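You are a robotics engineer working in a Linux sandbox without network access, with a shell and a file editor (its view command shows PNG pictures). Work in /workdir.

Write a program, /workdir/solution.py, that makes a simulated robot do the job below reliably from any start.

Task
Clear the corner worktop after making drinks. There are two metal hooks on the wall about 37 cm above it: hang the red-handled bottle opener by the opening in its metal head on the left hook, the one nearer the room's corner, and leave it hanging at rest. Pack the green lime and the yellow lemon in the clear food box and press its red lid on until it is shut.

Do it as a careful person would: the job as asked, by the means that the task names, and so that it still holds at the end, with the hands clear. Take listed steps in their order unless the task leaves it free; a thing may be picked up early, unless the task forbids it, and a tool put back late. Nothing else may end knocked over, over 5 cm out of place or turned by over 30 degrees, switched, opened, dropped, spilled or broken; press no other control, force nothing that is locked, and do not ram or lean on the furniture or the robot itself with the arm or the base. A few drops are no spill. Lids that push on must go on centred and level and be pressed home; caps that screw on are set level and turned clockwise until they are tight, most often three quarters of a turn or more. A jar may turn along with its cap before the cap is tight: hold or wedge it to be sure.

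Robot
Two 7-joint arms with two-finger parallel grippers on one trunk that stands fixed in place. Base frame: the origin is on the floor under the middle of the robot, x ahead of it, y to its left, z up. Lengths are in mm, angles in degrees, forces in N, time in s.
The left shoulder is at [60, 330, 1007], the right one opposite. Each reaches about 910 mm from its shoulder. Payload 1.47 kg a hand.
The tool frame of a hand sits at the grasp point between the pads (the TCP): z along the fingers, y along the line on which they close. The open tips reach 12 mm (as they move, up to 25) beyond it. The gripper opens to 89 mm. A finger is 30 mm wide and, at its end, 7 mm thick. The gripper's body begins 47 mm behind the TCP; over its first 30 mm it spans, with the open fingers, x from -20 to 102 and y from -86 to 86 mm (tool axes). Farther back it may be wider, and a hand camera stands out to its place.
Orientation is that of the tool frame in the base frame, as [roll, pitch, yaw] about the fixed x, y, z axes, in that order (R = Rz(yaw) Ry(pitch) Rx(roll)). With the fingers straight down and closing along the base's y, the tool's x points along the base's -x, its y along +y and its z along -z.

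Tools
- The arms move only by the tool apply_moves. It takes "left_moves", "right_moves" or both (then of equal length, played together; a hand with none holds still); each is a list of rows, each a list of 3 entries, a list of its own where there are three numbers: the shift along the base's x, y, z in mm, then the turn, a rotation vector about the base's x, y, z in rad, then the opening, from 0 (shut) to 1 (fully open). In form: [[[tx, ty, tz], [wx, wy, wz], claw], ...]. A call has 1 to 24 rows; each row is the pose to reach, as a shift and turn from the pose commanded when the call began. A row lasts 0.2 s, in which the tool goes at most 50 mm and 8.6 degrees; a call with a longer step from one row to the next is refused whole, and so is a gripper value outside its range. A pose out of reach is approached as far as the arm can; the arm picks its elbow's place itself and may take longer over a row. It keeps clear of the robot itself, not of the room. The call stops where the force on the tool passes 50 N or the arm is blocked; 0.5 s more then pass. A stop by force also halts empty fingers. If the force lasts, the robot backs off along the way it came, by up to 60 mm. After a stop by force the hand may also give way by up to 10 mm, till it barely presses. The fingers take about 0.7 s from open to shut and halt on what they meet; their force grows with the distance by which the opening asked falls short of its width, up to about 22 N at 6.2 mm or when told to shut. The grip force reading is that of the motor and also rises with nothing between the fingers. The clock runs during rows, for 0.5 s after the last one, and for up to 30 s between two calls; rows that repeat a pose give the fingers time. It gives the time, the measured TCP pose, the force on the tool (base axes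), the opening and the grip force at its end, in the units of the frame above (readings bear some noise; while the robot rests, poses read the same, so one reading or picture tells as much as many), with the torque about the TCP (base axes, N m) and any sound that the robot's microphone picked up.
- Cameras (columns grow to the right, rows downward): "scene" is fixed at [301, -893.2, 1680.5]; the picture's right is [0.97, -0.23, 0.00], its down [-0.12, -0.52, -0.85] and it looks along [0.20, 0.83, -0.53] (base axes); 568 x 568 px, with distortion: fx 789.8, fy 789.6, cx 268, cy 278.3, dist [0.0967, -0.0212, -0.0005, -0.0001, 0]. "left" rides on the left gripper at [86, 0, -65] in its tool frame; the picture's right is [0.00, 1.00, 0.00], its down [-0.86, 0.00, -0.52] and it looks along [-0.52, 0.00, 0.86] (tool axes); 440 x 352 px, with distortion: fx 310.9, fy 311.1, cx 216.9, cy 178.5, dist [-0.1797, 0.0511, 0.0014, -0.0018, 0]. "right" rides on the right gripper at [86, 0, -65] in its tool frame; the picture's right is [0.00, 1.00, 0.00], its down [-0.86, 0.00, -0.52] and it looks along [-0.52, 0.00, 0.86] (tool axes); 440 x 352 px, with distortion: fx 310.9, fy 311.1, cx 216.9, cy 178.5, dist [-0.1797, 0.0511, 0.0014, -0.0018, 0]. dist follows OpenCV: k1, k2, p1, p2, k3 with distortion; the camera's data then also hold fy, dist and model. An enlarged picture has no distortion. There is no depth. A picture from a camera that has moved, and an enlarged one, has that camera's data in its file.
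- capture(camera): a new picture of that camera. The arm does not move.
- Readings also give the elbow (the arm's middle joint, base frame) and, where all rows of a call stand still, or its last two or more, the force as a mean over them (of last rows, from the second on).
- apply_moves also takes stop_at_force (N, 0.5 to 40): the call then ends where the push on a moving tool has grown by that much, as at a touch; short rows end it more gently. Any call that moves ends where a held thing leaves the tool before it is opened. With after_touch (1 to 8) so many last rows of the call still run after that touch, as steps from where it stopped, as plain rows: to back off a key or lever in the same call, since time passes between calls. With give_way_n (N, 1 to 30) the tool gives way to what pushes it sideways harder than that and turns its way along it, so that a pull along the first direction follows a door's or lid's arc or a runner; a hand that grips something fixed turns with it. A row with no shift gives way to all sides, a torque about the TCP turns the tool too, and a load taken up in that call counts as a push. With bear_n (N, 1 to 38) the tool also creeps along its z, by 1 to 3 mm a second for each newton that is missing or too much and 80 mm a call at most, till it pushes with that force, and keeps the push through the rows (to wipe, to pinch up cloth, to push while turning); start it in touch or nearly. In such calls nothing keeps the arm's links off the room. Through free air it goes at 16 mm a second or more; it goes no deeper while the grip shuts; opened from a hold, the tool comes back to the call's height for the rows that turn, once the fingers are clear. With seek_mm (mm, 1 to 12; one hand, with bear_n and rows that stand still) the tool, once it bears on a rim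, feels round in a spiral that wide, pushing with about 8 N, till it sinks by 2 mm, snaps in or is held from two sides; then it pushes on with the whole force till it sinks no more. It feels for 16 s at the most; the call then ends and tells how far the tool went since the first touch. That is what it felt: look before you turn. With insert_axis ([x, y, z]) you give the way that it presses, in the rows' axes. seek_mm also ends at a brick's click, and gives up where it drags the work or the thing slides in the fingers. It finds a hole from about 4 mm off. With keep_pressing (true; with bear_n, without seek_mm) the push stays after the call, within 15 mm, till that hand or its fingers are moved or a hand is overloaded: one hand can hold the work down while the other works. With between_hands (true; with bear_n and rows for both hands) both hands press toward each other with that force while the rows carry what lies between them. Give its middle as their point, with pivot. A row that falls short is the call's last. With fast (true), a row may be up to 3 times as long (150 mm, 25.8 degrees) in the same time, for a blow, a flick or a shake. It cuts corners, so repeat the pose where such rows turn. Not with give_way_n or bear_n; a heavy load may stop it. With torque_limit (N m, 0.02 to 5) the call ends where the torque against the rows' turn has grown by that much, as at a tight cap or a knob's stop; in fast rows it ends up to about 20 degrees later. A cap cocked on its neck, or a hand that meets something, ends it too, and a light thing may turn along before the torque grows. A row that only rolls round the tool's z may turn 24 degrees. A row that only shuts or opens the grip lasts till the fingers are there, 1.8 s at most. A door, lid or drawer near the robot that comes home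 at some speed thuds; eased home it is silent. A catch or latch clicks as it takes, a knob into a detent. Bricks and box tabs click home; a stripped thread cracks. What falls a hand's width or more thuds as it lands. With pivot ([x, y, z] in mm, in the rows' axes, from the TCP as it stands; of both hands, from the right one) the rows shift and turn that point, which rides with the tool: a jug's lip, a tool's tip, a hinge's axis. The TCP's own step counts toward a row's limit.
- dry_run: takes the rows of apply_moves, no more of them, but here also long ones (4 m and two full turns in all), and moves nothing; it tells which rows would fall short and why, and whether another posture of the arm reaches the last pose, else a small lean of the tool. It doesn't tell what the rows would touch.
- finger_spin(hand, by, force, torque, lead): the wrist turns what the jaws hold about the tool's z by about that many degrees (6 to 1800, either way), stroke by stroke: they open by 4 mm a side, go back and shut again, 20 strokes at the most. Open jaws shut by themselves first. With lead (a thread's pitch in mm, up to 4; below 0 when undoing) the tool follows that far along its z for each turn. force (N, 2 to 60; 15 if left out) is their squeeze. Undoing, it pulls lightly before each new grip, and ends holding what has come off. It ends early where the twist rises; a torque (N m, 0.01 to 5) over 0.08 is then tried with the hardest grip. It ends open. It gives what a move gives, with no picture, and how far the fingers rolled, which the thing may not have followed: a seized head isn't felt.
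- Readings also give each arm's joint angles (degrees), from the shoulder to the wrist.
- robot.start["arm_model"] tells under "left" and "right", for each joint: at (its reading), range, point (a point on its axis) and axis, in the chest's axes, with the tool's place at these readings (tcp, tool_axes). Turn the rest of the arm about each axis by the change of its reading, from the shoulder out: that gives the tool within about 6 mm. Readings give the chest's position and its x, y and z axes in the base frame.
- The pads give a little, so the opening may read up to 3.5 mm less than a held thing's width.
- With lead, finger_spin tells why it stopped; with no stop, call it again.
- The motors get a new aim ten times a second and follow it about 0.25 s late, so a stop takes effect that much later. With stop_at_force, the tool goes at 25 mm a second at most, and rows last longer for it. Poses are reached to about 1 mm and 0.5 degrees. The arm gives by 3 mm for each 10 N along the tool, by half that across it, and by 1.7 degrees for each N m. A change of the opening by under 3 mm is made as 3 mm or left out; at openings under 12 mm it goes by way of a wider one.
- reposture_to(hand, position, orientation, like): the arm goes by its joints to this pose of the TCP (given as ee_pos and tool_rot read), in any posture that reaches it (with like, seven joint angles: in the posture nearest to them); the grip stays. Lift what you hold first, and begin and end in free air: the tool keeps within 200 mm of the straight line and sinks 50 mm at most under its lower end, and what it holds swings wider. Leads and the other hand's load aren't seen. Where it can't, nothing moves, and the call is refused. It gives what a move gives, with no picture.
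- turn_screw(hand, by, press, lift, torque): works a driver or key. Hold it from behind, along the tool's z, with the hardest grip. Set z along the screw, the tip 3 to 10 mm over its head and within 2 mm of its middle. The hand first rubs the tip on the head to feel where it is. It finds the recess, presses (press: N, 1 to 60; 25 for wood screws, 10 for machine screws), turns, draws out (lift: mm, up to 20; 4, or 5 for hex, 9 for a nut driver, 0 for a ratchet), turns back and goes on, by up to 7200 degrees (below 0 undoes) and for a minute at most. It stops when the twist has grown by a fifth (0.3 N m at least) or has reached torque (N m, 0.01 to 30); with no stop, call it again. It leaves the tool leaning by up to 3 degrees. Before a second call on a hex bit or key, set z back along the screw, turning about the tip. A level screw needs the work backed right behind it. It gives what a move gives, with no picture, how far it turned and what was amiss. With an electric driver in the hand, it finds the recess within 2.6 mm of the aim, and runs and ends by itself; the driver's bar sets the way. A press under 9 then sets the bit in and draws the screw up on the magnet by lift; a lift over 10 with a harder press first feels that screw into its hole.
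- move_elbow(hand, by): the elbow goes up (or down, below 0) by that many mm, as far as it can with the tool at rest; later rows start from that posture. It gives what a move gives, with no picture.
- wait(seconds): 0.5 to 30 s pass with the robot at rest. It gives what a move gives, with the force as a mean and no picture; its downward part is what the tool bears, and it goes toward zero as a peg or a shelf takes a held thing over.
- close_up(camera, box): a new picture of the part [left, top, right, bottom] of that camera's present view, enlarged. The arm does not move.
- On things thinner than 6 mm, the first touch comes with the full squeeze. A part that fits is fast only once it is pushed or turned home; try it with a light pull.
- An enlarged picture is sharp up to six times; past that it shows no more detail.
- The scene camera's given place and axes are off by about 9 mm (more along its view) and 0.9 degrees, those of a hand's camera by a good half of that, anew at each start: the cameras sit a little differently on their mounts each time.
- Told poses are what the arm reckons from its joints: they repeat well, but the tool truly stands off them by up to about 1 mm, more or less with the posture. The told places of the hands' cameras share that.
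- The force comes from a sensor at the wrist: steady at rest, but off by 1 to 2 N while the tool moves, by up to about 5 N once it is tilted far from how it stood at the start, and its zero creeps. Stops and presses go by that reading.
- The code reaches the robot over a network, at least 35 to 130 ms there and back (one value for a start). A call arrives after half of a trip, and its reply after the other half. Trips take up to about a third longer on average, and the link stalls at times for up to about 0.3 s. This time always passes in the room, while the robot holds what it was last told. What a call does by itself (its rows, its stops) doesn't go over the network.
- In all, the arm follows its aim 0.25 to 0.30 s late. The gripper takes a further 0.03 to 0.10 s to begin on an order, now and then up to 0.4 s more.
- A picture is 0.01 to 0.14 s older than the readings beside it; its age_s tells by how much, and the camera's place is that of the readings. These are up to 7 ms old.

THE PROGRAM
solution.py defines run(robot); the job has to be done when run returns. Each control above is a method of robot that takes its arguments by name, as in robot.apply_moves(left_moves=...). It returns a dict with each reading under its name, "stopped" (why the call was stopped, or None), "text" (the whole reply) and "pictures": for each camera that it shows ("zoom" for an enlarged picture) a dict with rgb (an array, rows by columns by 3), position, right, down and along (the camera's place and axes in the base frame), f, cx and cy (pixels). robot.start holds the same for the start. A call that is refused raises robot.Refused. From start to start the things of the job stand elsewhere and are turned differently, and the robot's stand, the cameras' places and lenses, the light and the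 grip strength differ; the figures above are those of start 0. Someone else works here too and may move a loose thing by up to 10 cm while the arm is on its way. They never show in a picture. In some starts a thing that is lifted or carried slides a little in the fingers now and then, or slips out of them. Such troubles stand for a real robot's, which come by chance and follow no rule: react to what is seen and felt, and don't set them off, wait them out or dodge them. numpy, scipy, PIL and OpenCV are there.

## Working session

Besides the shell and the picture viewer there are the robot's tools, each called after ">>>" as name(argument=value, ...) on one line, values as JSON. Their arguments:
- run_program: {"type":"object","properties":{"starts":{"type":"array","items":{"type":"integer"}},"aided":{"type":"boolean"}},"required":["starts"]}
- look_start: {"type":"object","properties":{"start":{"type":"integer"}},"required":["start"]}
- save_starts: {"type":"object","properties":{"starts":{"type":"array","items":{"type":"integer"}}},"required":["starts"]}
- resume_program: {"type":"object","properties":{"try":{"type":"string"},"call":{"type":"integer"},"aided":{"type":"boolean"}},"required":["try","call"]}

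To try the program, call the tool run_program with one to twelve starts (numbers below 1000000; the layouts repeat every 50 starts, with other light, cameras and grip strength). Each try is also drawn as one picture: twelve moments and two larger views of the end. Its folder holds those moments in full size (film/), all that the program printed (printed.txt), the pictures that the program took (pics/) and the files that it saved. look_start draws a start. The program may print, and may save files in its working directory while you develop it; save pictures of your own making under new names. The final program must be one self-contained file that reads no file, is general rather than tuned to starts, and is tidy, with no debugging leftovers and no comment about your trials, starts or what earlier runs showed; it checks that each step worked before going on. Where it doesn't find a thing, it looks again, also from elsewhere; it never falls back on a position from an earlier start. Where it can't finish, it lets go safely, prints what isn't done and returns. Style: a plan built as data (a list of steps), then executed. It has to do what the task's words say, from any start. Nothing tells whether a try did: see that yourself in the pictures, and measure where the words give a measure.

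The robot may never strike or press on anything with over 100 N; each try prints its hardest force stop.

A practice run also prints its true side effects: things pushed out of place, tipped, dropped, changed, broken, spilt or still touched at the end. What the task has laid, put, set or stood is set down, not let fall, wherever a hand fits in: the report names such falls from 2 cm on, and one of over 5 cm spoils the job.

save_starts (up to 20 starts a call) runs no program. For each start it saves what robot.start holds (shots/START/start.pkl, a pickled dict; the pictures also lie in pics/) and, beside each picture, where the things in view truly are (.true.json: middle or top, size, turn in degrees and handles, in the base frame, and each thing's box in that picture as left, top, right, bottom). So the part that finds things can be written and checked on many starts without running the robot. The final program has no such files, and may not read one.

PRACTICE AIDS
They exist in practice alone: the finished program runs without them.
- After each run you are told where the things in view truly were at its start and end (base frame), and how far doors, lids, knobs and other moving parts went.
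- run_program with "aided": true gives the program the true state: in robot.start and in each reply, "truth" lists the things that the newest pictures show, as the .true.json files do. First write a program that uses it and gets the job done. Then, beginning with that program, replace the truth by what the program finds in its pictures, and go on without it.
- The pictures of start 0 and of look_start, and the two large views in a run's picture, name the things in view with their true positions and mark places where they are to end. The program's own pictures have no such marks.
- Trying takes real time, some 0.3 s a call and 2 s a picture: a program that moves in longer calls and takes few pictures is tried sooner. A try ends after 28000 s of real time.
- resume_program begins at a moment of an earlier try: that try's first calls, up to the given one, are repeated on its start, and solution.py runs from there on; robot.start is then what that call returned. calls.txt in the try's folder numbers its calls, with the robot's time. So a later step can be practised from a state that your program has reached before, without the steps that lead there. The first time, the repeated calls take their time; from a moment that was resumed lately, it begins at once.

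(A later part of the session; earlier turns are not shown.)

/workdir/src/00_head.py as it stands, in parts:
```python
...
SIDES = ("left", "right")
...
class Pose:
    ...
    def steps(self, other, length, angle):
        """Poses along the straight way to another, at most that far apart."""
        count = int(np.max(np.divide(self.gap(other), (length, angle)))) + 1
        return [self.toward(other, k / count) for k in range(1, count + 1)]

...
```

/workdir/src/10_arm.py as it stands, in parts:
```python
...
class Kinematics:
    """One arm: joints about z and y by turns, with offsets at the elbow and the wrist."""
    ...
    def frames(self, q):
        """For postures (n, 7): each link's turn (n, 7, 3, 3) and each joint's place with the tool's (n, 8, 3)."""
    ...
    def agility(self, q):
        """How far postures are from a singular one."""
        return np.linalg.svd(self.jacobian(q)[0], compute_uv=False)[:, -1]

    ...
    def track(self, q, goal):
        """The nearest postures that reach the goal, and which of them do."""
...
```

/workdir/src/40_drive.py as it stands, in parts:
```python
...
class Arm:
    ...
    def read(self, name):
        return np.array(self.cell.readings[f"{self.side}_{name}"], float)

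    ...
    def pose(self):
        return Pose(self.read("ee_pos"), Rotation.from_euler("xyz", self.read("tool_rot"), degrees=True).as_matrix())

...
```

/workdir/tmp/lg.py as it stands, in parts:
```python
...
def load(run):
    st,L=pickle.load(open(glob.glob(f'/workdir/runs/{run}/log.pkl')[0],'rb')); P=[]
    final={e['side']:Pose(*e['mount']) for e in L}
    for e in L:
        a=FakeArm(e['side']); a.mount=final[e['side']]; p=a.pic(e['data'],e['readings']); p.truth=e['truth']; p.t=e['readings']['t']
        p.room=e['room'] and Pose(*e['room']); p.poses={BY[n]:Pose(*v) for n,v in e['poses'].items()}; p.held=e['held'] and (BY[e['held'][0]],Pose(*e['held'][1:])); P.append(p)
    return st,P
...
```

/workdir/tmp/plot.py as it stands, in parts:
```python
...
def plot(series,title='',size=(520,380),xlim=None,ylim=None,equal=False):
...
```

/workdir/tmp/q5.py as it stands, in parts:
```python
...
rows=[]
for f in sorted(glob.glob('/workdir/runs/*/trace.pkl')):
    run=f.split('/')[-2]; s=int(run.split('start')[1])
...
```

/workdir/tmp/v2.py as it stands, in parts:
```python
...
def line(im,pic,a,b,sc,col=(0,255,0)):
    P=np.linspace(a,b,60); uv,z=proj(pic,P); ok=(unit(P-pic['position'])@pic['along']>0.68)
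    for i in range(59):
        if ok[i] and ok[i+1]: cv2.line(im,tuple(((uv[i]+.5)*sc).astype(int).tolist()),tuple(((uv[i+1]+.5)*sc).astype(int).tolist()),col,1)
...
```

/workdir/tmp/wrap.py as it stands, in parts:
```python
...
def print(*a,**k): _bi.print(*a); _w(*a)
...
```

```bash
cd /workdir/tmp; cat > tr4.py <<'E'
from lg import *
import glob
rows=[]
for f in sorted(glob.glob('/workdir/runs/%s*/trace.pkl'%(sys.argv[1] if len(sys.argv)>1 else ''))):
    T=pickle.load(open(f,'rb')); run=f.split('/')[-2]
    for n,name,side,q0,q1,like,stopped,t,w,fs in T:
        if like is not None:
            dev=np.abs(np.degrees(q1)-like).max(); rows.append((dev,run,t,side,np.degrees(q0),np.array(like),np.degrees(q1),stopped))
d=np.array([r[0] for r in rows]); print(len(d),np.percentile(d,[50,90,99,99.5]).round(1))
for r in rows:
    if r[0]>12: print('%3.0f'%r[0],r[1],'%.0f'%r[2],r[3][0],r[4].round().astype(int),r[5].round().astype(int),r[6].round().astype(int),(r[7] or '')[:40])
E
python tr4.py | cut -c1-190; grep -h REFUSED ../runs/03[4-8]*/dev.txt | cut -c1-200 | head
```

```text
2071 [ 1.4  4.9 20.6 27.3]
 14 033_start5 63 l [ 56   3 -27  83  -2  80 -27] [ 42   1 -11  82  -3  82  -8] [ 56   1 -26  83  -2  82  -9] 
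 20 033_start5 64 l [ 56   1 -26  83  -2  82  -9] [38 -1 -5 82 -3 85 10] [ 57  -1 -24  82  -3  85  10] 
 13 033_start5 93 l [  4  -3  32 108  35  20 153] [ 21   3  23 104  32  22 155] [  8   3  36 104  30  21 156] 
 13 033_start5 107 l [ 47  34 -40  79  10  -8 111] [ 45  37 -36  77  14 -14  89] [ 46  37 -39  78   2 -14 102] 
 18 033_start5 582 l [ 30   2  11 102  -2  65  78] [  9  -1  28 105  -1  64  71] [ 28  -1   9 105  -1  64  71] 
 23 033_start5 616 l [ -3  -3  38 110  11  59  28] [ 21  -1  17 108  10  59  31] [ -2  -2  40 108  11  59  30] 
 33 033_start5 618 l [ -2  -2  40 108  11  59  30] [ 33   0   8 106   9  59  34] [  0   0  41 106   9  60  34] 
 13 033_start7 70 l [  6  -7  14 116   2  -6 -98] [ 12  -1   9 110  -4 -11 -71] [  6  -1  17 110   9 -11 -84] 
 16 033_start7 72 l [  6  -1  17 110   9 -11 -84] [ 16   6   6 105  -3 -16 -51] [  3   6  22 105   9 -16 -63] 
 14 033_start7 368 r [ 45  -5   3 131 -42  43  68] [ 30  -3  15 129 -38  45  45] [ 44  -3   1 129 -38  45  46] 
 21 033_start7 370 r [ 44  -3   1 129 -38  45  46] [ 22  -2  20 128 -35  46  23] [ 43  -2   0 128 -36  46  24] 
 27 033_start7 371 r [ 43  -2   0 128 -36  46  24] [ 15   0  25 126 -32  48   1] [ 42   0  -1 126 -33  48   2] 
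 17 034_start14 48 l [  59    5   -6   68  -19  121 -156] [  47    1   16   68  -25  126 -158] [  64    1   -1   69  -24  126 -159] 
 15 034_start14 70 l [ 11 -26  18 130  10  -4 -96] [ 18 -19  13 127   5 -11 -70] [ 19 -19  15 126  20 -11 -84] 
 15 034_start14 432 l [ 87   0 -37 114  -4  76  73] [ 74   0 -18 113  -5  80  56] [ 89   0 -33 114  -5  80  56] 
 21 034_start14 433 l [ 89   0 -33 114  -5  80  56] [ 67   1 -11 110  -4  86  35] [ 88   0 -33 110  -4  86  35] 
 27 034_start14 434 l [ 88   0 -33 110  -4  86  35] [ 59   1  -5 106  -3  92  14] [ 86   1 -32 106  -3  92  14] 
 34 034_start14 436 l [ 86   1 -32 106  -3  92  14] [ 51   1   2 102  -2  98  -7] [ 85   1 -32 102  -2  98  -8] 
 40 034_start14 438 l [ 85   1 -32 102  -2  98  -8] [ 44   1   9  99  -2 104 -28] [ 83   2 -31  99  -1 104 -29] 
 13 034_start36 30 l [  58   -3    0  104  -16   83 -136] [  68    0  -15  104  -22   75 -131] [  54    0   -2  104  -22   75 -131] 
 23 034_start36 32 l [  54    0   -2  104  -22   75 -131] [  73    3  -28  103  -27   67 -125] [  50    2   -5  103  -28   67 -125] 
 15 034_start36 49 l [  59    7  -18   84  -10  115 -156] [  47    2    2   90  -14  118 -161] [  62    2  -13   90  -13  118 -161] 
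 12 034_start5 41 l [  47   -1  -12   82  -16   82 -146] [  57    2  -24   86  -19   70 -148] [  46    2  -12   85  -20   70 -147] 
 16 034_start5 61 l [ 57   3 -28  83  -2  80 -28] [ 42   1 -11  83  -3  82  -9] [ 58   1 -27  83  -3  82  -9] 
 21 034_start5 62 l [ 58   1 -27  83  -3  82  -9] [38 -1 -5 82 -3 85 10] [ 58  -1 -25  82  -4  85  10] 
 22 034_start5 544 l [ 39   3   0 114   3  21 -82] [ 18  -2  23 117   7  18 -63] [ 40  -2   1 116   5  18 -62] 
 21 034_start5 611 l [ 35   4   8 100   3  72 136] [ 13   2  28 100   6  70 135] [ 33   2   7 100   7  70 135] 
 31 034_start5 613 l [ 33   2   7 100   7  70 135] [  1  -1  37 100   9  68 133] [ 32   0   6 100   9  68 134] 
 86 037_start16 63 l [ 18 -16   4 133 -24  -7 -44] [ 11  -3   4 132 -13 -35  10] [-75 -19  76 128 -35 -42  45] 
 25 037_start23 95 l [ 26  50 -20  23  16  66  61] [ 18  51 -10  10  13  93  87] [18 38 -2 35  6 82 86] 
 20 037_start23 460 l [  8   7  24 113   9  14  54] [-18  -3  39 118  13  31  57] [  3  -2  19 118  12  31  58] 
 21 037_start23 469 l [  6  -5   7 124  31  48  73] [ 29   0 -12 122  34  44  75] [  7   0   9 122  34  44  75] 
 92 037_start29 26 l [ 44   1 -29 131   3 -15 -97] [ 35   7 -26 142   8 -49 -87] [  75   73 -104  136  -31  -66    5] 
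 26 037_start29 28 l [  75   73 -104  136  -31  -66    5] [ 69  61 -84 130  -4 -62  15] [ 69  81 -97 130  -8 -64  41] 
 35 037_start29 29 l [ 69  81 -97 130  -8 -64  41] [ 64  62 -72 124  21 -61  42] [ 69  89 -92 127  13 -53  77] 
 14 037_start30 259 l [  2   2   6 131 -72 -13  57] [-13   3  16 142 -38 -42  11] [  2   3   2 142 -38 -42  12] 
 18 037_start36 21 l [  54   -6   -2   80  -11  101 -118] [  66    0  -25   89  -23   79 -114] [  47    0   -6   89  -23   80 -114] 
 13 037_start36 142 l [ 47   8  12 113  25   9 -72] [ 31  -2  21 113  15  14 -72] [ 44  -2   8 113  15  14 -71] 
 13 038_start24 56 l [ 11 -16  12 130   4  -4 -97] [ 21  -5   7 127   7 -14 -54] [ 30  -5   0 126  20 -14 -67] 
 18 038_start24 169 l [  21   -2    9  121    3   59 -114] [  40    2   -8  118    0   60 -146] [  22    2   10  118   -1   60 -145] 
 18 038_start25 180 l [ 22   5   4 124  30   4 -28] [  1  -1  21 122  27   9 -43] [ 19   0   3 122  27   9 -42] 
 14 038_start35 22 l [  58   -5  -28   99  -25   68 -149] [  66    3  -45  103  -37   44 -148] [  52    2  -31  103  -38   44 -147] 
 13 038_start35 31 l [  49    6  -24   86   -4  104 -110] [  39   -2   -8   97   -9  118 -105] [  52   -2  -20   97   -9  118 -104] 
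 30 038_start43 64 l [17 29 -9 77 27 -7 71] [ 18  36  -7  78  25 -30  22] [  2  38  22  74  33 -35  -4] 
 18 038_start43 1496 l [-23  -5  26 124   9  46  80] [ -2   1   8 116   4  50  45] [-20   1  26 116   4  50  45] 
 93 038_start47 26 l [  37    1  -19  130    6  -16 -101] [ 40   8 -30 142   9 -49 -87] [  76   73 -105  136  -32  -65    6] 
113 038_start47 30 l [  76   73 -105  136  -32  -65    6] [ 71  61 -85 130  -4 -62  16] [  99   -6  -95  124 -117   21   78] stopped (left hand): the arm was blocked
 15 038_start49 129 l [  62   11  -33   94    2   78 -162] [  48   -1  -15   93    5   90 -156] [  63   -1  -30   93    5   90 -156] 
```

```bash
cd /workdir/tmp; cat > tr5.py <<'E'
from lg import *
import glob
import matplotlib; matplotlib.use('Agg'); import matplotlib.pyplot as plt
ok=[];bad=[];app=[]
for f in sorted(glob.glob('/workdir/runs/*/trace.pkl')):
    T=pickle.load(open(f,'rb')); run=f.split('/')[-2]
    for n,name,side,q0,q1,like,stopped,t,w,fs in T:
        q1=np.degrees(q1)
        if like is not None:
            dev=np.abs(q1-like)[[1,3,5]].max(); (bad if dev>3 else ok).append(like)
            if dev>3: print(run,round(t),side[0],np.round(like).astype(int),(q1-like).round().astype(int))
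        else: app.append(q1)
ok,bad,app=map(np.array,(ok,bad,app))
fig,ax=plt.subplots(1,3,figsize=(16,6))
for a,(i,j) in zip(ax,((6,5),(3,5),(4,5))):
    a.plot(app[:,i],app[:,j],'.',c='0.7',ms=3); a.plot(ok[:,i],ok[:,j],'g.',ms=3); a.plot(bad[:,i],bad[:,j],'rx'); a.set_xlabel('q%d'%(i+1)); a.set_ylabel('q%d'%(j+1)); a.grid()
plt.tight_layout(); plt.savefig('m1.png',dpi=80)
E
python tr5.py 2>&1 | tail -30
```

```text
Traceback (most recent call last):
  File "/workdir/tmp/tr5.py", line 3, in <module>
    import matplotlib; matplotlib.use('Agg'); import matplotlib.pyplot as plt
    ^^^^^^^^^^^^^^^^^
ModuleNotFoundError: No module named 'matplotlib'
```

```bash
cd /workdir/tmp; python - <<'E'
s=open('tr5.py').read()
s=s.replace("import matplotlib; matplotlib.use('Agg'); import matplotlib.pyplot as plt\n","")
s=s[:s.index("fig,ax")]+'''
ims=[]
for i,j in ((6,5),(3,5),(4,5)):
    im=np.full((600,740,3),255,np.uint8)
    P=lambda q:(int(370+2*q[i]),int(380-2*q[j]))
    for v in range(-180,181,45):
        cv2.line(im,(370+2*v,0),(370+2*v,600),(220,220,220)); cv2.line(im,(0,380-2*v),(740,380-2*v),(220,220,220))
        cv2.putText(im,str(v),(370+2*v,595),0,.4,(0,0,0)); cv2.putText(im,str(v),(0,380-2*v),0,.4,(0,0,0))
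    for q in app: cv2.circle(im,P(q),1,(150,150,150),-1)
    for q in ok: cv2.circle(im,P(q),1,(0,160,0),-1)
    for q in bad: cv2.circle(im,P(q),5,(0,0,255),2)
    cv2.putText(im,'q%d vs q%d'%(j+1,i+1),(50,20),0,.6,(0,0,0)); ims.append(im)
cv2.imwrite('m1.png',np.hstack(ims))
'''
open('tr5.py','w').write(s)
E
python tr5.py 2>&1 | tail -30
```

```text
034_start39 496 r [ 97 -18 -83 119 -23  64  50] [-1  3  0  0  3 -1 -2]
037_start16 63 l [ 11  -3   4 132 -13 -35  10] [-86 -15  72  -4 -22  -7  35]
037_start16 139 l [-81 -18  76 126  -6  69 -61] [ 3  3 -2  0 -3  0  3]
037_start16 141 l [ -93  -21   80  124    5   66 -110] [ 3  4 -2  0 -4  0  3]
037_start16 142 l [-104  -25   83  122   16   64 -159] [ 2  5  0  0 -5 -1  4]
037_start23 95 l [ 18  51 -10  10  13  93  87] [  0 -13   7  25  -7 -11   0]
037_start23 452 l [ 57  56 -68 113  -5 -46  46] [ 2  4 -4  0 -1  0  6]
037_start29 26 l [ 35   7 -26 142   8 -49 -87] [ 39  65 -78  -6 -39 -17  92]
037_start29 28 l [ 69  61 -84 130  -4 -62  15] [  0  21 -13  -1  -4  -2  26]
037_start29 29 l [ 64  62 -72 124  21 -61  42] [  5  26 -19   3  -8   7  35]
038_start25 186 l [ -79  -22   80  121   24   65 -105] [ 3  4 -2  1 -4 -2  3]
038_start25 206 l [ -58  -13   79  101   14   64 -165] [ 4  4 -2  0 -5 -1  3]
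038_start43 64 l [ 18  36  -7  78  25 -30  22] [-16   2  30  -4   8  -5 -26]
038_start43 139 l [  81   21  -88  120   -7   75 -129] [ 0 -3  1  0 -3  0  3]
038_start43 176 l [ -80  -25   75  129   -8   66 -103] [ 2  4 -1  0 -4  1  3]
038_start43 241 l [-82 -19  81 126 -15  73 -88] [ 2  3 -1  0 -3  1  2]
038_start43 291 l [-81 -19  81 126 -15  73 -87] [ 1  4  0  0 -3  1  3]
038_start47 26 l [ 40   8 -30 142   9 -49 -87] [ 36  66 -75  -6 -41 -16  93]
038_start47 30 l [ 71  61 -85 130  -4 -62  16] [  27  -67   -9   -6 -113   82   62]
038_start47 260 l [ 62  36 -83 106  38  73 -44] [-1 -3  2  0 -3 -2  2]
038_start47 262 l [ 62  38 -85 106  40  74 -89] [-1 -3  2  0 -3 -2  2]
038_start47 264 l [  62   40  -86  106   42   76 -134] [-1 -4  3  0 -4 -2  2]
```

View /workdir/tmp/m1.png

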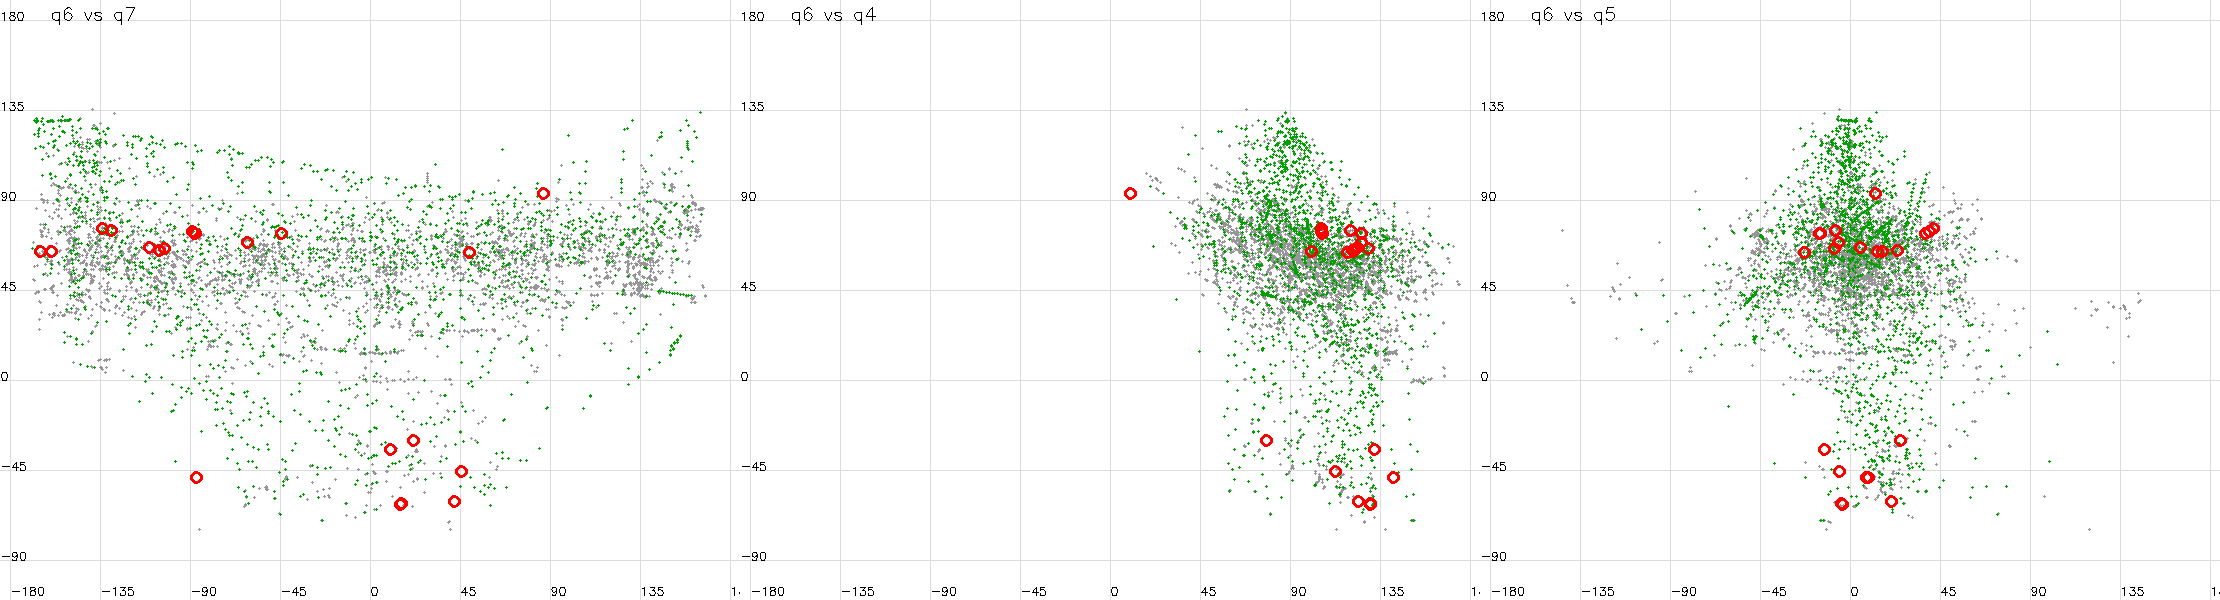

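```bash
cd /workdir/tmp; cat > tr6.py <<'E'
from lg import *
import glob
rows=[]
for f in sorted(glob.glob('/workdir/runs/*/trace.pkl')):
    T=pickle.load(open(f,'rb')); run=f.split('/')[-2]
    st,L=pickle.load(open(f'/workdir/runs/{run}/log.pkl','rb')); K={s:Kinematics(st,s) for s in SIDES}
    for n,name,side,q0,q1,like,stopped,t,w,fs in T:
        if like is not None:
            k=K[side]; lk=np.radians(like); path=np.linspace(q0,lk,12); ag=k.agility(path)
            P=k.frames(path)[1]; el=np.linalg.norm(k.frames(q1[None])[1][0,3]-P[-1,3])
            sink=min(P[0,7,2],P[-1,7,2])-P[:,7,2].min()
            rows.append((el,ag[-1],ag.min(),sink,run,t,np.round(like).astype(int),np.degrees(lk-q0).round().astype(int)))
a=np.array([r[:4] for r in rows]); print(np.percentile(a,[0,1,5,25,50,75,95,99],axis=0).round(3).tolist())
for r in sorted(rows,key=lambda r:-r[0])[:12]: print('%3.0f ag %.3f %.3f sink %.0f'%r[:4],r[4],'%.0f'%r[5],r[6],r[7])
print()
for r in sorted(rows,key=lambda r:r[1])[:8]: print('%3.0f ag %.3f %.3f sink %.0f'%r[:4],r[4],'%.0f'%r[5],r[6],r[7])
print()
for r in [r for r in rows if r[6][5]<-28 and r[6][3]>125 and r[0]<25]: print('%3.0f ag %.3f %.3f sink %.0f'%r[:4],r[4],'%.0f'%r[5],r[6],r[7])
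E
python tr6.py 2>&1 | cut -c1-230
```

```text
[[0.044, 0.005, 0.002, 0.0], [0.169, 0.057, 0.023, 0.0], [0.381, 0.13, 0.102, 0.0], [1.001, 0.236, 0.216, 0.0], [1.871, 0.303, 0.287, 0.0], [3.335, 0.371, 0.352, 0.0], [7.544, 0.444, 0.434, 0.065], [14.895, 0.489, 0.478, 1.626]]
307 ag 0.397 0.351 sink 0 038_start47 30 [ 71  61 -85 130  -4 -62  16] [ -5 -12  19  -6  28   3  10]
292 ag 0.245 0.042 sink 0 037_start29 26 [ 35   7 -26 142   8 -49 -87] [ -9   7   3  11   6 -33  10]
292 ag 0.241 0.045 sink 0 038_start47 26 [ 40   8 -30 142   9 -49 -87] [  3   7 -11  12   3 -33  14]
120 ag 0.385 0.385 sink 0 037_start29 29 [ 64  62 -72 124  21 -61  42] [ -5 -19  24  -5  29   4   1]
 93 ag 0.399 0.355 sink 0 037_start29 28 [ 69  61 -84 130  -4 -62  15] [ -5 -12  20  -6  27   3  10]
 83 ag 0.164 0.083 sink 0 037_start16 63 [ 11  -3   4 132 -13 -35  10] [ -7  13  -1  -1  11 -28  54]
 69 ag 0.075 0.002 sink 0 037_start23 95 [ 18  51 -10  10  13  93  87] [ -8   2  10 -13  -4  27  26]
 36 ag 0.186 0.133 sink 0 038_start43 64 [ 18  36  -7  78  25 -30  22] [  1   7   2   1  -2 -23 -50]
 22 ag 0.235 0.179 sink 0 037_start16 142 [-104  -25   83  122   16   64 -159] [-14  -8   5  -2  15  -2 -52]
 19 ag 0.212 0.212 sink 0 038_start25 186 [ -79  -22   80  121   24   65 -105] [-31  -8  23  -1   2  19 -23]
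 19 ag 0.205 0.168 sink 0 037_start16 141 [ -93  -21   80  124    5   66 -110] [-14  -7   6  -2  14  -2 -52]
 19 ag 0.234 0.234 sink 0 038_start43 176 [ -80  -25   75  129   -8   66 -103] [ -2   2   2  -2  -2   2 -36]

  1 ag 0.005 0.005 sink 1 033_start13 163 [-16  -1  13 133  57 -11 -77] [  0   1   0   4 -14 -12  10]
  3 ag 0.007 0.007 sink 0 033_start7 70 [ 12  -1   9 110  -4 -11 -71] [ 5  6 -5 -5 -6 -5 27]
  3 ag 0.007 0.002 sink 0 037_start23 94 [ 25  50 -16  22  13  67  62] [ -6   1   5 -11   1  26  25]
  1 ag 0.011 0.011 sink 0 034_start3 490 [-10   1  20 125  20 -11 -21] [-14  -5  10   1   0  13  -3]
  6 ag 0.014 0.010 sink 0 038_start47 385 [ 35  52 -19  20  21  97  34] [ 10 -10   6  -1   0  -3 -30]
  4 ag 0.020 0.020 sink 0 037_start16 187 [ -78    2   89  119  104    8 -145] [ 20 -15 -20   7 -28  -1   3]
  3 ag 0.021 0.005 sink 4 037_start30 257 [ -6   1  15 134 -61 -13  46] [-10   2   5   9  23 -29 -35]
  2 ag 0.024 0.024 sink 0 037_start36 47 [ 26  -1  23 129   4  -6 -63] [ 4  8 -3 -5 -4  1 15]

  2 ag 0.160 0.080 sink 0 033_start13 165 [-16   1  14 141  29 -35 -56] [ -1   1   1   4 -16 -12  12]
  1 ag 0.230 0.164 sink 0 033_start13 166 [-16   1  14 144  15 -46 -45] [ -1   1   1   4 -15 -11  11]
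  1 ag 0.284 0.230 sink 0 033_start13 168 [-16   2  15 148   1 -58 -35] [ -1   1   1   4 -15 -12  11]
  1 ag 0.317 0.285 sink 0 033_start13 169 [-16   3  15 152 -13 -70 -24] [ -1   1   1   4 -14 -12  11]
  1 ag 0.267 0.267 sink 0 033_start13 178 [-18   0  16 152 -11 -57 -33] [-3 -3  2 -1  2 13 -9]
  2 ag 0.209 0.209 sink 0 033_start13 179 [-21  -4  17 151  -9 -45 -42] [-6 -3  4 -1  2 12 -9]
  4 ag 0.147 0.147 sink 0 033_start13 180 [-24  -7  19 150  -8 -32 -51] [-8 -4  6 -1  1 13 -8]
  2 ag 0.142 0.101 sink 0 034_start16 96 [ 15  -6   1 131  12 -31  54] [-3  4  1  0  8 -9 22]
  1 ag 0.194 0.143 sink 0 034_start16 98 [ 13  -2   1 131  20 -40  75] [-7  4  4  0  7 -9 22]
  1 ag 0.332 0.332 sink 0 034_start16 115 [ 21  10 -15 132   4 -62 -61] [ 0  0 -1  0  0  1  1]
  2 ag 0.283 0.283 sink 0 034_start16 116 [ 27  11 -23 132   7 -53 -43] [ 7  2 -9  0  3  9 17]
  2 ag 0.235 0.235 sink 0 034_start16 117 [ 33  13 -31 132  10 -44 -26] [  8   2 -10   0   3   9  17]
  3 ag 0.185 0.185 sink 0 034_start16 118 [ 41  16 -41 132  13 -32  -5] [ 10   3 -11   0   3  12  21]
  3 ag 0.366 0.305 sink 0 034_start3 342 [ 47  27 -33 127  21 -65   3] [ -2   0   4   6   1 -14   0]
  2 ag 0.293 0.293 sink 0 034_start3 347 [ 39  20 -25 128  18 -52   1] [-7 -6  7  2 -3 13 -1]
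  2 ag 0.213 0.213 sink 0 034_start3 348 [ 32  14 -18 130  16 -39   1] [-6 -6  6  2 -3 13  0]
  2 ag 0.375 0.309 sink 0 034_start3 480 [ 36  25 -20 126  21 -66  -3] [  0   1   1   6   1 -14  -1]
  1 ag 0.294 0.294 sink 0 034_start3 487 [ 26  19 -10 126  21 -52  -7] [-12  -6  11   0  -1  14  -5]
  1 ag 0.204 0.176 sink 0 037_start16 64 [-49  -9  52 129 -22 -49  50] [ 27   9 -24   1  13  -7   5]
  1 ag 0.278 0.206 sink 0 037_start16 66 [-22   0  27 130 -10 -56  55] [ 25   9 -23   1  12  -7   5]
  1 ag 0.341 0.272 sink 0 037_start16 67 [  5  10   3 131   3 -63  60] [ 34   9 -31   1  13  -7   5]
  2 ag 0.315 0.315 sink 0 037_start16 79 [ 17   9 -12 132   3 -58 -62] [ 2  0 -3  0  0  4  1]
  1 ag 0.172 0.172 sink 0 037_start16 80 [ 28  11 -28 129   2 -32 -61] [ 13   2 -18  -3  -1  26   0]
  6 ag 0.381 0.374 sink 0 037_start29 166 [ 62  44 -71 133  -6 -54  62] [-12 -17  22  -5   5  20  22]
  3 ag 0.254 0.254 sink 2 037_start29 167 [ 50  27 -48 128  -1 -34  85] [-12 -16  21  -5   4  20  24]
  7 ag 0.379 0.379 sink 0 037_start3 214 [ 69  44 -78 126  -6 -39  38] [  3 -17  10  -1   4  32  -1]
  2 ag 0.193 0.091 sink 0 037_start30 43 [ -1  -2  13 131  17 -40  78] [ -8   7   1   0  14 -19  43]
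  3 ag 0.196 0.015 sink 0 037_start30 259 [-13   3  16 142 -38 -42  11] [-14   1  10  11  34 -29 -46]
  2 ag 0.319 0.199 sink 0 037_start30 261 [-19   5  17 151 -15 -70 -24] [-20   2  15   9  24 -28 -36]
  2 ag 0.169 0.169 sink 0 037_start30 268 [-17 -11  12 154  -8 -36  13] [ -2 -16  -1   3   6  34  37]
  2 ag 0.231 0.231 sink 0 037_start36 137 [ 49  17 -12 126  29 -43 -29] [ -1  -5  11  -6  -2  26 -22]
  2 ag 0.193 0.092 sink 0 038_start30 43 [  1  -2  11 131  16 -40  78] [-10   7   3   0  15 -19  43]
  1 ag 0.294 0.294 sink 0 038_start30 55 [ 14  11  -7 131  -1 -54 -66] [ 0  1  0 -1 -3  9 -3]
```

```bash
cd /workdir/tmp; cat > tr7.py <<'E'
from lg import *
import glob
rows=[]
for f in sorted(glob.glob('/workdir/runs/*/trace.pkl')):
    T=pickle.load(open(f,'rb')); run=f.split('/')[-2]
    st,L=pickle.load(open(f'/workdir/runs/{run}/log.pkl','rb')); K={s:Kinematics(st,s) for s in SIDES}
    for n,name,side,q0,q1,like,stopped,t,w,fs in T:
        if like is not None:
            k=K[side]; lk=np.radians(like); E=lambda q:k.frames(q[None])[1][0,3]
            el=np.linalg.norm(E(q1)-E(lk))
            q=q0[None]
            for p in k.pose(q0).steps(k.pose(lk),30,.15): q,ok=k.track(q,p)
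            rows.append((el,np.linalg.norm(E(q[0])-E(lk)),np.linalg.norm(E(q[0])-E(q1)),np.linalg.norm(E(q0)-E(lk)),run,t,np.round(like).astype(int),np.degrees(q1).round().astype(int),np.degrees(q[0]).round().astype(int)))
for r in sorted(rows,key=lambda r:-r[0])[:12]: print('got-like %3.0f track-like %3.0f track-got %3.0f start-like %3.0f'%r[:4],r[4],'%.0f'%r[5],r[6],r[7],r[8])
a=np.array([r[:4] for r in rows])
for lo,hi in ((0,10),(10,25),(25,50),(50,80),(80,120),(120,999)):
    m=(a[:,1]>=lo)&(a[:,1]<hi); print(lo,hi,m.sum(),np.percentile(a[m,0],[50,90,100]).round(1))
E
python tr7.py 2>&1 | cut -c1-230
```

```text
got-like 307 track-like  23 track-got 326 start-like  50 038_start47 30 [ 71  61 -85 130  -4 -62  16] [  99   -6  -95  124 -117   21   78] [ 72  66 -89 130  -5 -62  22]
got-like 292 track-like   4 track-got 289 start-like  34 037_start29 26 [ 35   7 -26 142   8 -49 -87] [  75   73 -104  136  -31  -66    5] [ 41   8 -32 142   8 -49 -86]
got-like 292 track-like   5 track-got 295 start-like  33 038_start47 26 [ 40   8 -30 142   9 -49 -87] [  76   73 -105  136  -32  -65    6] [ 33   7 -22 142  10 -49 -89]
got-like 120 track-like  56 track-got  65 start-like  79 037_start29 29 [ 64  62 -72 124  21 -61  42] [ 69  89 -92 127  13 -53  77] [ 67  74 -82 125  18 -57  58]
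got-like  93 track-like  23 track-got  70 start-like  52 037_start29 28 [ 69  61 -84 130  -4 -62  15] [ 69  81 -97 130  -8 -64  41] [ 70  66 -87 130  -5 -63  22]
got-like  83 track-like   8 track-got  91 start-like  67 037_start16 63 [ 11  -3   4 132 -13 -35  10] [-75 -19  76 128 -35 -42  45] [ 41  -4 -25 132 -10 -35   6]
got-like  69 track-like  70 track-got  14 start-like  29 037_start23 95 [ 18  51 -10  10  13  93  87] [18 38 -2 35  6 82 86] [ 27  39 -27  35  23  83  82]
got-like  36 track-like  30 track-got  65 start-like  37 038_start43 64 [ 18  36  -7  78  25 -30  22] [  2  38  22  74  33 -35  -4] [ 31  38 -33  81  13 -28  49]
got-like  22 track-like 100 track-got  78 start-like  40 037_start16 142 [-104  -25   83  122   16   64 -159] [-102  -21   83  122   12   63 -156] [ -86   -5   72  122   -6   63 -142]
got-like  19 track-like  84 track-got  65 start-like  58 038_start25 186 [ -79  -22   80  121   24   65 -105] [ -76  -18   79  122   20   63 -102] [-52  -5  59 122   5  61 -91]
got-like  19 track-like  76 track-got  57 start-like  35 037_start16 141 [ -93  -21   80  124    5   66 -110] [ -90  -18   78  124    1   66 -107] [-73  -6  64 124 -11  67 -97]
got-like  19 track-like  39 track-got  21 start-like  13 038_start43 176 [ -80  -25   75  129   -8   66 -103] [-77 -21  74 129 -12  67 -99] [-73 -17  71 129 -16  67 -96]
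0 10 1269 [  1.7   4.2 292.4]
10 25 540 [  2.    6.3 306.7]
25 50 203 [ 2.6  9.7 35.9]
50 80 53 [  4.9  16.2 119.9]
80 120 4 [13.6 21.4 22.5]
120 999 2 [13.5 13.9 14. ]
```

```bash
cd /workdir/tmp; cat off.py | cut -c1-220; cat > tr8.py <<'E'
from lg import *
import glob,re
for f in sorted(glob.glob('/workdir/runs/%s*/trace.pkl'%sys.argv[1])):
    T=pickle.load(open(f,'rb')); run=f.split('/')[-2]
    steps=[(float(m[1]),m[2]) for m in re.finditer(r'(\d+\.\d) STEP (.*?) \(',open(f.replace('trace.pkl','dev.txt')).read())]
    c=Counter()
    for n,name,side,q0,q1,like,stopped,t,w,fs in T:
        if like is not None and like[5]<-25: c[[s for a,s in steps if a<=t][-1][:14]]+=1
    print(run,dict(c))
E
python tr8.py 03[78]
```

```text
"""Offline planning over all layouts."""
from lg import *
class Rob:
    class Refused(Exception): pass
    def __init__(s,st): s.start=st
def mk(s):
    st=geo.load(s); c=Cell(Rob(st)); c.room=trueroom(s); T=geo.truth(s)
    for th in THINGS:
        if th.name in T: c.poses[th]=c.laid(th,level(T[th.name]['centre'],np.radians(T[th.name]['yaw'])))
    c.poses.setdefault(LID,c.laid(LID,c.room@Pose(np.array([-368,-582,13.]))))
    c.hook=c.room@Pose(np.array([-5.5,-294,422.]))
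    for side,a in c.arms.items():
        _,_,q=Space(a,88,NO_LOAD).best_way([(0,[Pose(np.array([x,(1 if side=='left' else -1)*y,1300.]),axes(-Z,-X))]) for x,y in ((250,350),(200,280))],a.q)
        a.mount=CAMERA_MOUNT@Pose(np.zeros(3)); a.rest=q; c.readings[side+'_joint angles']=np.degrees(q)
    return c
def desc(c,th,g):
    if not g: return 'NONE'
    R=(c.poses[th]@g.hold.tool).R; return '%s r%.0f t%.0f k%.0f o%.0f'%(g.arm.side[0],np.degrees(np.arcsin(abs(R[2,1]))),np.degrees(np.arccos(-R[2,2])),abs(np.degrees(g.hold.twist.yaw)),g.opening-g.hold.width)
COST=[0]
import inspect
_src=open('/workdir/src/70_handle.py').read(); _src=_src[_src.index('def choose_grasp'):_src.index('def stays')].replace('least, best = cost + reach + more, Grasp(arm, hold, opening)','least, best = cost + reach + more, 
exec(_src)
def plan(s):
    c=mk(s); out=['%2d box %s'%(s,c.poses[BOX].p[:2].astype(int))]; t=time.time()
    for th,on in ((OPENER,partial(hanging_ways,c)),(LIME,partial(packing_ways,c,LIME)),(LEMON,partial(packing_ways,c,LEMON)),(LID,partial(covering_ways,c))):
        if th not in c.poses: out.append('%s ?'%th.name); continue
        g=choose_grasp(c,th,on); d=desc(c,th,g)
        if not g: d='STAGE '+desc(c,th,choose_grasp(c,th,partial(setting_ways,c,th)))
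        out.append(d+(' c%.1f'%COST[0] if th is OPENER else ''))
        if th is OPENER: c.poses[th]=c.hook@HANGING
        if th is LIME:
            w=g and Space(g.arm,46,moved(g.hold.in_hand,th.balls)).best_way(on(g.hold.in_hand),g.arm.q)[1]
            c.poses[th]=c.laid(th,w[-1]@g.hold.in_hand) if w else c.poses[BOX]@level([32,0,-3],np.pi/2)
        if th is LEMON: c.poses.pop(th)
    return ' | '.join(out)+' %.0fs'%(time.time()-t)
if __name__=='__main__':
    from multiprocessing import Pool
    for l in Pool(2).imap(plan,eval(sys.argv[1])): print(l,flush=True)
037_start16 {'find the left ': 4, 'hang the bottl': 2}
037_start23 {'find the left ': 1, 'hang the bottl': 4, 'pack the lime': 2}
037_start29 {'ready the left': 8, 'find the left ': 1, 'pack the lime': 2}
037_start3 {'find the left ': 1, 'pack the lime': 1}
037_start30 {'find the left ': 1, 'hang the bottl': 2, 'pack the lime': 1}
037_start36 {'find the left ': 3, 'hang the bottl': 1, 'pack the lime': 1}
038_start24 {'find the left ': 2, 'hang the bottl': 1, 'pack the lime': 1}
038_start25 {'find the left ': 3, 'pack the lime': 1}
038_start30 {'find the left ': 1, 'hang the bottl': 2}
038_start35 {'find the left ': 3, 'hang the bottl': 2, 'pack the lime': 1}
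038_start43 {'find the left ': 2, 'hang the bottl': 2, 'pack the lime': 1}
038_start47 {'ready the left': 2, 'find the left ': 1, 'hang the bottl': 1}
038_start48 {'find the left ': 4, 'hang the bottl': 1, 'pack the lime': 1}
038_start49 {'find the left ': 3, 'hang the bottl': 1}
```

```bash
cd /workdir/tmp; W=150 ./d 038_start43 "STEP put the lid on" | head -120
```

```text
 631.0 STEP put the lid on (real 606s, call 341)
 631.0 grasp lid ('left', [0.06, -0.0, -1.0], 'k0', 'o40') 0.6s
 644.6 #65 lid seen 0.85/0.94 [560.9 -79.1 814.3] moved 1 err [1.9 0.9 1.3] 0°
 649.4 #66 lid seen 0.99/0.92 [560.4 -80.3 813.1] moved 2 err [1.4 -0.3 0.1] 0°
 657.0 feel left 5.2 [-0.5 -0.3 5.1] [570.6 -120.1 842.4] [0.1 0.6 1.3]
 660.0 ! apply_moves stopped in row 4 (left hand): the held thing left the tool; the commanded pose is now the measured one None
Setback: the lid slipped out of the hand.
 673.9 #68 lid seen 1.00/1.00 [562.7 -78.5 814.2] err [-0.3 1.5 1.2] -0°
 673.9 grasp lid ('left', [0.06, -0.0, -1.0], 'k0', 'o40') 0.2s
 682.0 #69 lid seen 0.85/0.94 [563.9 -79.7 814. ] moved 2 err [0.9 0.3 1. ] -0°
 686.5 #70 lid seen 0.95/0.92 [563.6 -79.1 813. ] moved 1 err [0.6 0.9 -0. ] -0°
 694.2 feel left 5.4 [-0.5 -0.6 5.3] [573.9 -40.3 842.5] [0. 0.6 1.5]
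 701.6 ! apply_moves stopped in row 7 (left hand): the held thing left the tool; the commanded pose is now the measured one None
Setback: the lid slipped out of the hand.
 714.6 #74 inspect lid 0.99 (array([639.9, 236.9, 838.4]), 'tilt 41', 'err [-0.1 1.9 0.4] -0°')
 714.6 grasp lid None 0.1s
 714.6 grasp lid None 0.0s
 714.6 DRAG lid [58.6 -1.4 0. ]
 721.9 #75 lid seen 0.99/0.75 [639.9 236.7 838.3] moved 0 err [-0.1 1.7 0.3] -0°
 731.8 feel left 8.9 [-0.8 1.2 8.8] [648.6 231.1 870.3] [0. 0.4 0.8]
 735.3 bear 5 [709.9 226.7 849.7] [0. 0.5 0.5]
 755.1 #78 inspect lid 0.99 (array([638.6, 235.9, 838.3]), 'tilt 40', 'err [0.6 0.9 0.3] -0°')
 755.1 grasp lid None 0.1s
 755.1 grasp lid None 0.1s
 755.1 DRAG lid [58.1 -2.5 0. ]
 762.0 #79 lid seen 1.00/0.73 [637.8 236.3 837.7] moved 1 err [-0.2 1.3 -0.3] 0°
 772.1 feel left 8.7 [-0.6 1. 8.6] [647.5 230. 870.1] [-0.1 0.4 0.7]
 775.6 bear 5 [707.6 225.1 853. ] [-0.2 0.3 0.6]
 795.3 #82 inspect lid 0.92 (array([638.2, 236.6, 836.2]), 'tilt 40', 'err [1.2 1.6 -1.8] -0°')
 795.3 grasp lid None 0.0s
 795.3 grasp lid None 0.0s
 795.3 DRAG lid [57.9 -3. 0. ]
 802.0 #83 lid seen 1.00/0.75 [637. 236.8 838.1] moved 2 err [0. 1.8 0.1] 0°
 814.0 feel left 9.7 [-1.4 2. 9.4] [646.2 231.6 868.7] [-0.2 0.4 0.4]
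 817.6 bear 5 [708.5 225. 843.9] [-0.1 0.3 0.5]
 837.0 #86 inspect lid 0.94 (array([634.8, 237.2, 836.9]), 'tilt 40', 'err [0.8 0.2 -1.1] -1°')
 837.0 grasp lid None 0.0s
 837.0 grasp lid None 0.0s
 837.0 DRAG lid [57.6 -5.9 0. ]
 843.6 #87 lid seen 1.00/0.77 [634.2 237.7 838. ] moved 1 err [0.2 0.7 0. ] -1°
 853.0 feel left 10.4 [-1.2 1.4 10.2] [643.1 231.5 870.2] [-0.1 0.3 0.5]
 856.5 bear 5 [703.3 222.3 846.3] [-0.2 0.3 0.3]
 878.7 #90 inspect lid 0.91 (array([634.3, 237.8, 836.2]), 'tilt 40', 'err [1.3 0.8 -1.8] -1°')
 878.7 grasp lid None 0.3s
 878.7 grasp lid None 0.1s
 878.7 DRAG lid [57.3 -6.5 0. ]
 886.0 #91 lid seen 1.00/0.77 [633.3 238.2 837.9] moved 2 err [0.3 1.2 -0.1] -0°
 895.8 feel left 10.9 [-1. 1.9 10.7] [642.7 232.5 870.1] [-0.2 0.3 0.5]
 899.2 bear 5 [703.3 222. 846.3] [-0.1 0.3 0.4]
 923.0 #94 inspect lid 0.99 (array([632.5, 237.9, 838.2]), 'tilt 40', 'err [0.5 0.9 0.2] -0°')
 923.0 grasp lid None 0.1s
 923.0 grasp lid None 0.1s
 923.0 DRAG lid [57.8 -8.6 0. ]
 930.9 #95 lid seen 1.00/0.78 [632.4 237.8 838.1] moved 0 err [0.4 0.8 0.1] -0°
 942.7 feel left 8.7 [-0.6 0.8 8.6] [641.3 231.4 869.9] [-0.3 0.5 0.4]
 946.2 bear 5 [701.8 219.4 846.9] [-0.3 0.6 0.4]
 965.6 #98 inspect lid 0.99 (array([630.4, 236. , 837.9]), 'tilt 40', 'err [-0.6 -1. -0.1] 0°')
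 965.6 grasp lid None 0.0s
 965.6 grasp lid None 0.0s
 965.6 DRAG lid [57.5 -9.9 0. ]
 972.6 #99 lid seen 1.00/0.78 [631.1 238.5 838.4] moved 3 err [0.1 1.5 0.4] -0°
 982.5 feel left 9.0 [-1. 1. 8.9] [638.8 229.7 869.9] [-0.2 0.6 0.4]
 986.0 bear 5 [699.8 215.8 846. ] [-0.3 0.5 0.3]
Setback: the lid could not be picked up.
1008.7 #103 inspect lid 0.94 (array([629.9, 238.6, 837.6]), 'tilt 40', 'err [0.9 0.6 -0.4] 0°')
1008.7 grasp lid None 0.0s
1008.7 grasp lid None 0.0s
1008.7 DRAG lid [56.9 -10.3 0. ]
1015.8 #104 lid seen 1.00/0.79 [628.6 238.5 837.8] moved 1 err [-0.4 0.5 -0.2] 0°
1025.5 feel left 9.1 [-1.3 1.7 8.9] [638. 233. 869.6] [-0.1 0.5 0.2]
1029.0 bear 5 [697.9 219.2 845.4] [-0.2 0.3 0.4]
1049.1 #107 inspect lid 0.96 (array([628. , 238.1, 836.9]), 'tilt 40', 'err [1. 0.1 -1.1] -0°')
1049.1 grasp lid None 0.0s
1049.1 grasp lid None 0.0s
1049.1 DRAG lid [56.8 -11.6 0. ]
1057.9 #108 lid seen 0.99/0.92 [628.5 237.5 838.5] moved 2 err [1.5 -0.5 0.5] -0°
1067.9 feel left 8.7 [-1.3 -0.1 8.6] [638.9 237.5 868.6] [0. 0.2 1.2]
1071.4 bear 5 [699.9 226.4 847. ] [-0.4 0.3 0.2]
1088.6 #111 inspect lid 0.93 (array([626.8, 238.7, 836.7]), 'tilt 40', 'err [0.8 0.7 -1.3] -0°')
1088.6 grasp lid None 0.2s
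1088.6 grasp lid None 0.1s
1088.6 DRAG lid [56.9 -12.1 0. ]
1098.0 #112 lid seen 0.98/0.72 [626.4 238.4 837.6] moved 1 err [0.4 0.4 -0.4] 0°
1107.4 feel left 15.8 [2.9 2. 15.4] [625.4 233.3 875.2] [0.2 0.2 0.9]
1110.8 bear 5 [678.2 218.4 849.9] [-0.1 0.6 0.5]
1127.6 #115 inspect lid 0.99 (array([625.5, 236.3, 837. ]), 'tilt 40', 'err [0.5 -1.7 -1. ] 1°')
1127.6 grasp lid None 0.1s
1127.6 grasp lid None 0.1s
1127.6 DRAG lid [56.1 -14.3 0. ]
1134.4 #116 lid seen 0.99/0.86 [626.5 238.3 838.6] moved 3 err [1.5 0.3 0.6] 0°
1144.2 feel left 11.2 [-1.5 -2. 10.9] [633.4 240.5 871.1] [0. 0.7 0.6]
1147.7 bear 5 [692.6 229.5 846.3] [-0.1 0.7 0.1]
1163.8 #119 inspect lid 0.93 (array([624.7, 238.8, 836.9]), 'tilt 41', 'err [1.7 0.8 -1.1] -1°')
1163.8 grasp lid None 0.0s
1163.8 grasp lid None 0.0s
1163.8 DRAG lid [57.2 -12.5 0. ]
1170.1 #120 lid seen 0.98/0.85 [624.7 238.9 838.1] moved 1 err [1.7 0.9 0.1] -0°
1180.9 feel left 10.1 [-0.7 -1.5 9.9] [633.4 243.7 869.9] [0.2 0.8 0.8]
1184.5 bear 5 [693.8 235.5 844. ] [-0.2 0.8 0.2]
1202.0 #123 inspect lid 0.94 (array([621.7, 239.3, 837.9]), 'tilt 42', 'err [0.7 0.3 -1.1] -0°')
1202.0 grasp lid None 0.0s
1202.0 grasp lid None 0.0s
1202.0 DRAG lid [58.9 -12.9 0. ]
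1209.2 #124 lid seen 0.99/0.85 [621.9 239.5 838.8] moved 1 err [0.9 0.5 -0.2] 0°
1219.1 feel left 11.0 [-1.3 -1.6 10.8] [629.9 244. 871.7] [0. 0.5 0.6]
1222.8 bear 5 [692.6 235.1 842.2] [0.3 0.6 0.4]
1239.8 #127 inspect lid 0.95 (array([619.6, 239.8, 838.6]), 'tilt 43', 'err [0.6 0.8 -0.4] 0°')
1239.8 grasp lid None 0.1s
1239.8 grasp lid None 0.1s
1239.8 DRAG lid [59.7 -13.2 0. ]
1249.9 #128 lid seen 0.99/0.63 [619.2 239.5 838.5] moved 1 err [0.2 0.5 -0.5] 0°
1259.7 feel left 11.0 [0.7 2.4 10.8] [623. 231.9 872.3] [0.4 0.5 0.8]
1263.4 bear 5 [682.4 213.4 847.6] [0.2 0.8 0.4]
Setback: the lid could not be picked up.
1281.7 #132 inspect lid 0.99 (array([618.1, 240.9, 839.5]), 'tilt 44', 'err [0.1 1.9 0.5] 0°')
1281.7 grasp lid None 0.0s
1281.7 grasp lid None 0.0s
1281.7 DRAG lid [60.5 -13.7 0. ]
1287.6 #133 lid seen 1.00/0.80 [618.4 240.5 840.1] moved 1 err [0.4 1.5 1.1] 0°
1297.6 feel left 10.1 [-1.1 1.5 9.9] [626.5 234.9 872.4] [0.3 0.5 0.5]
```

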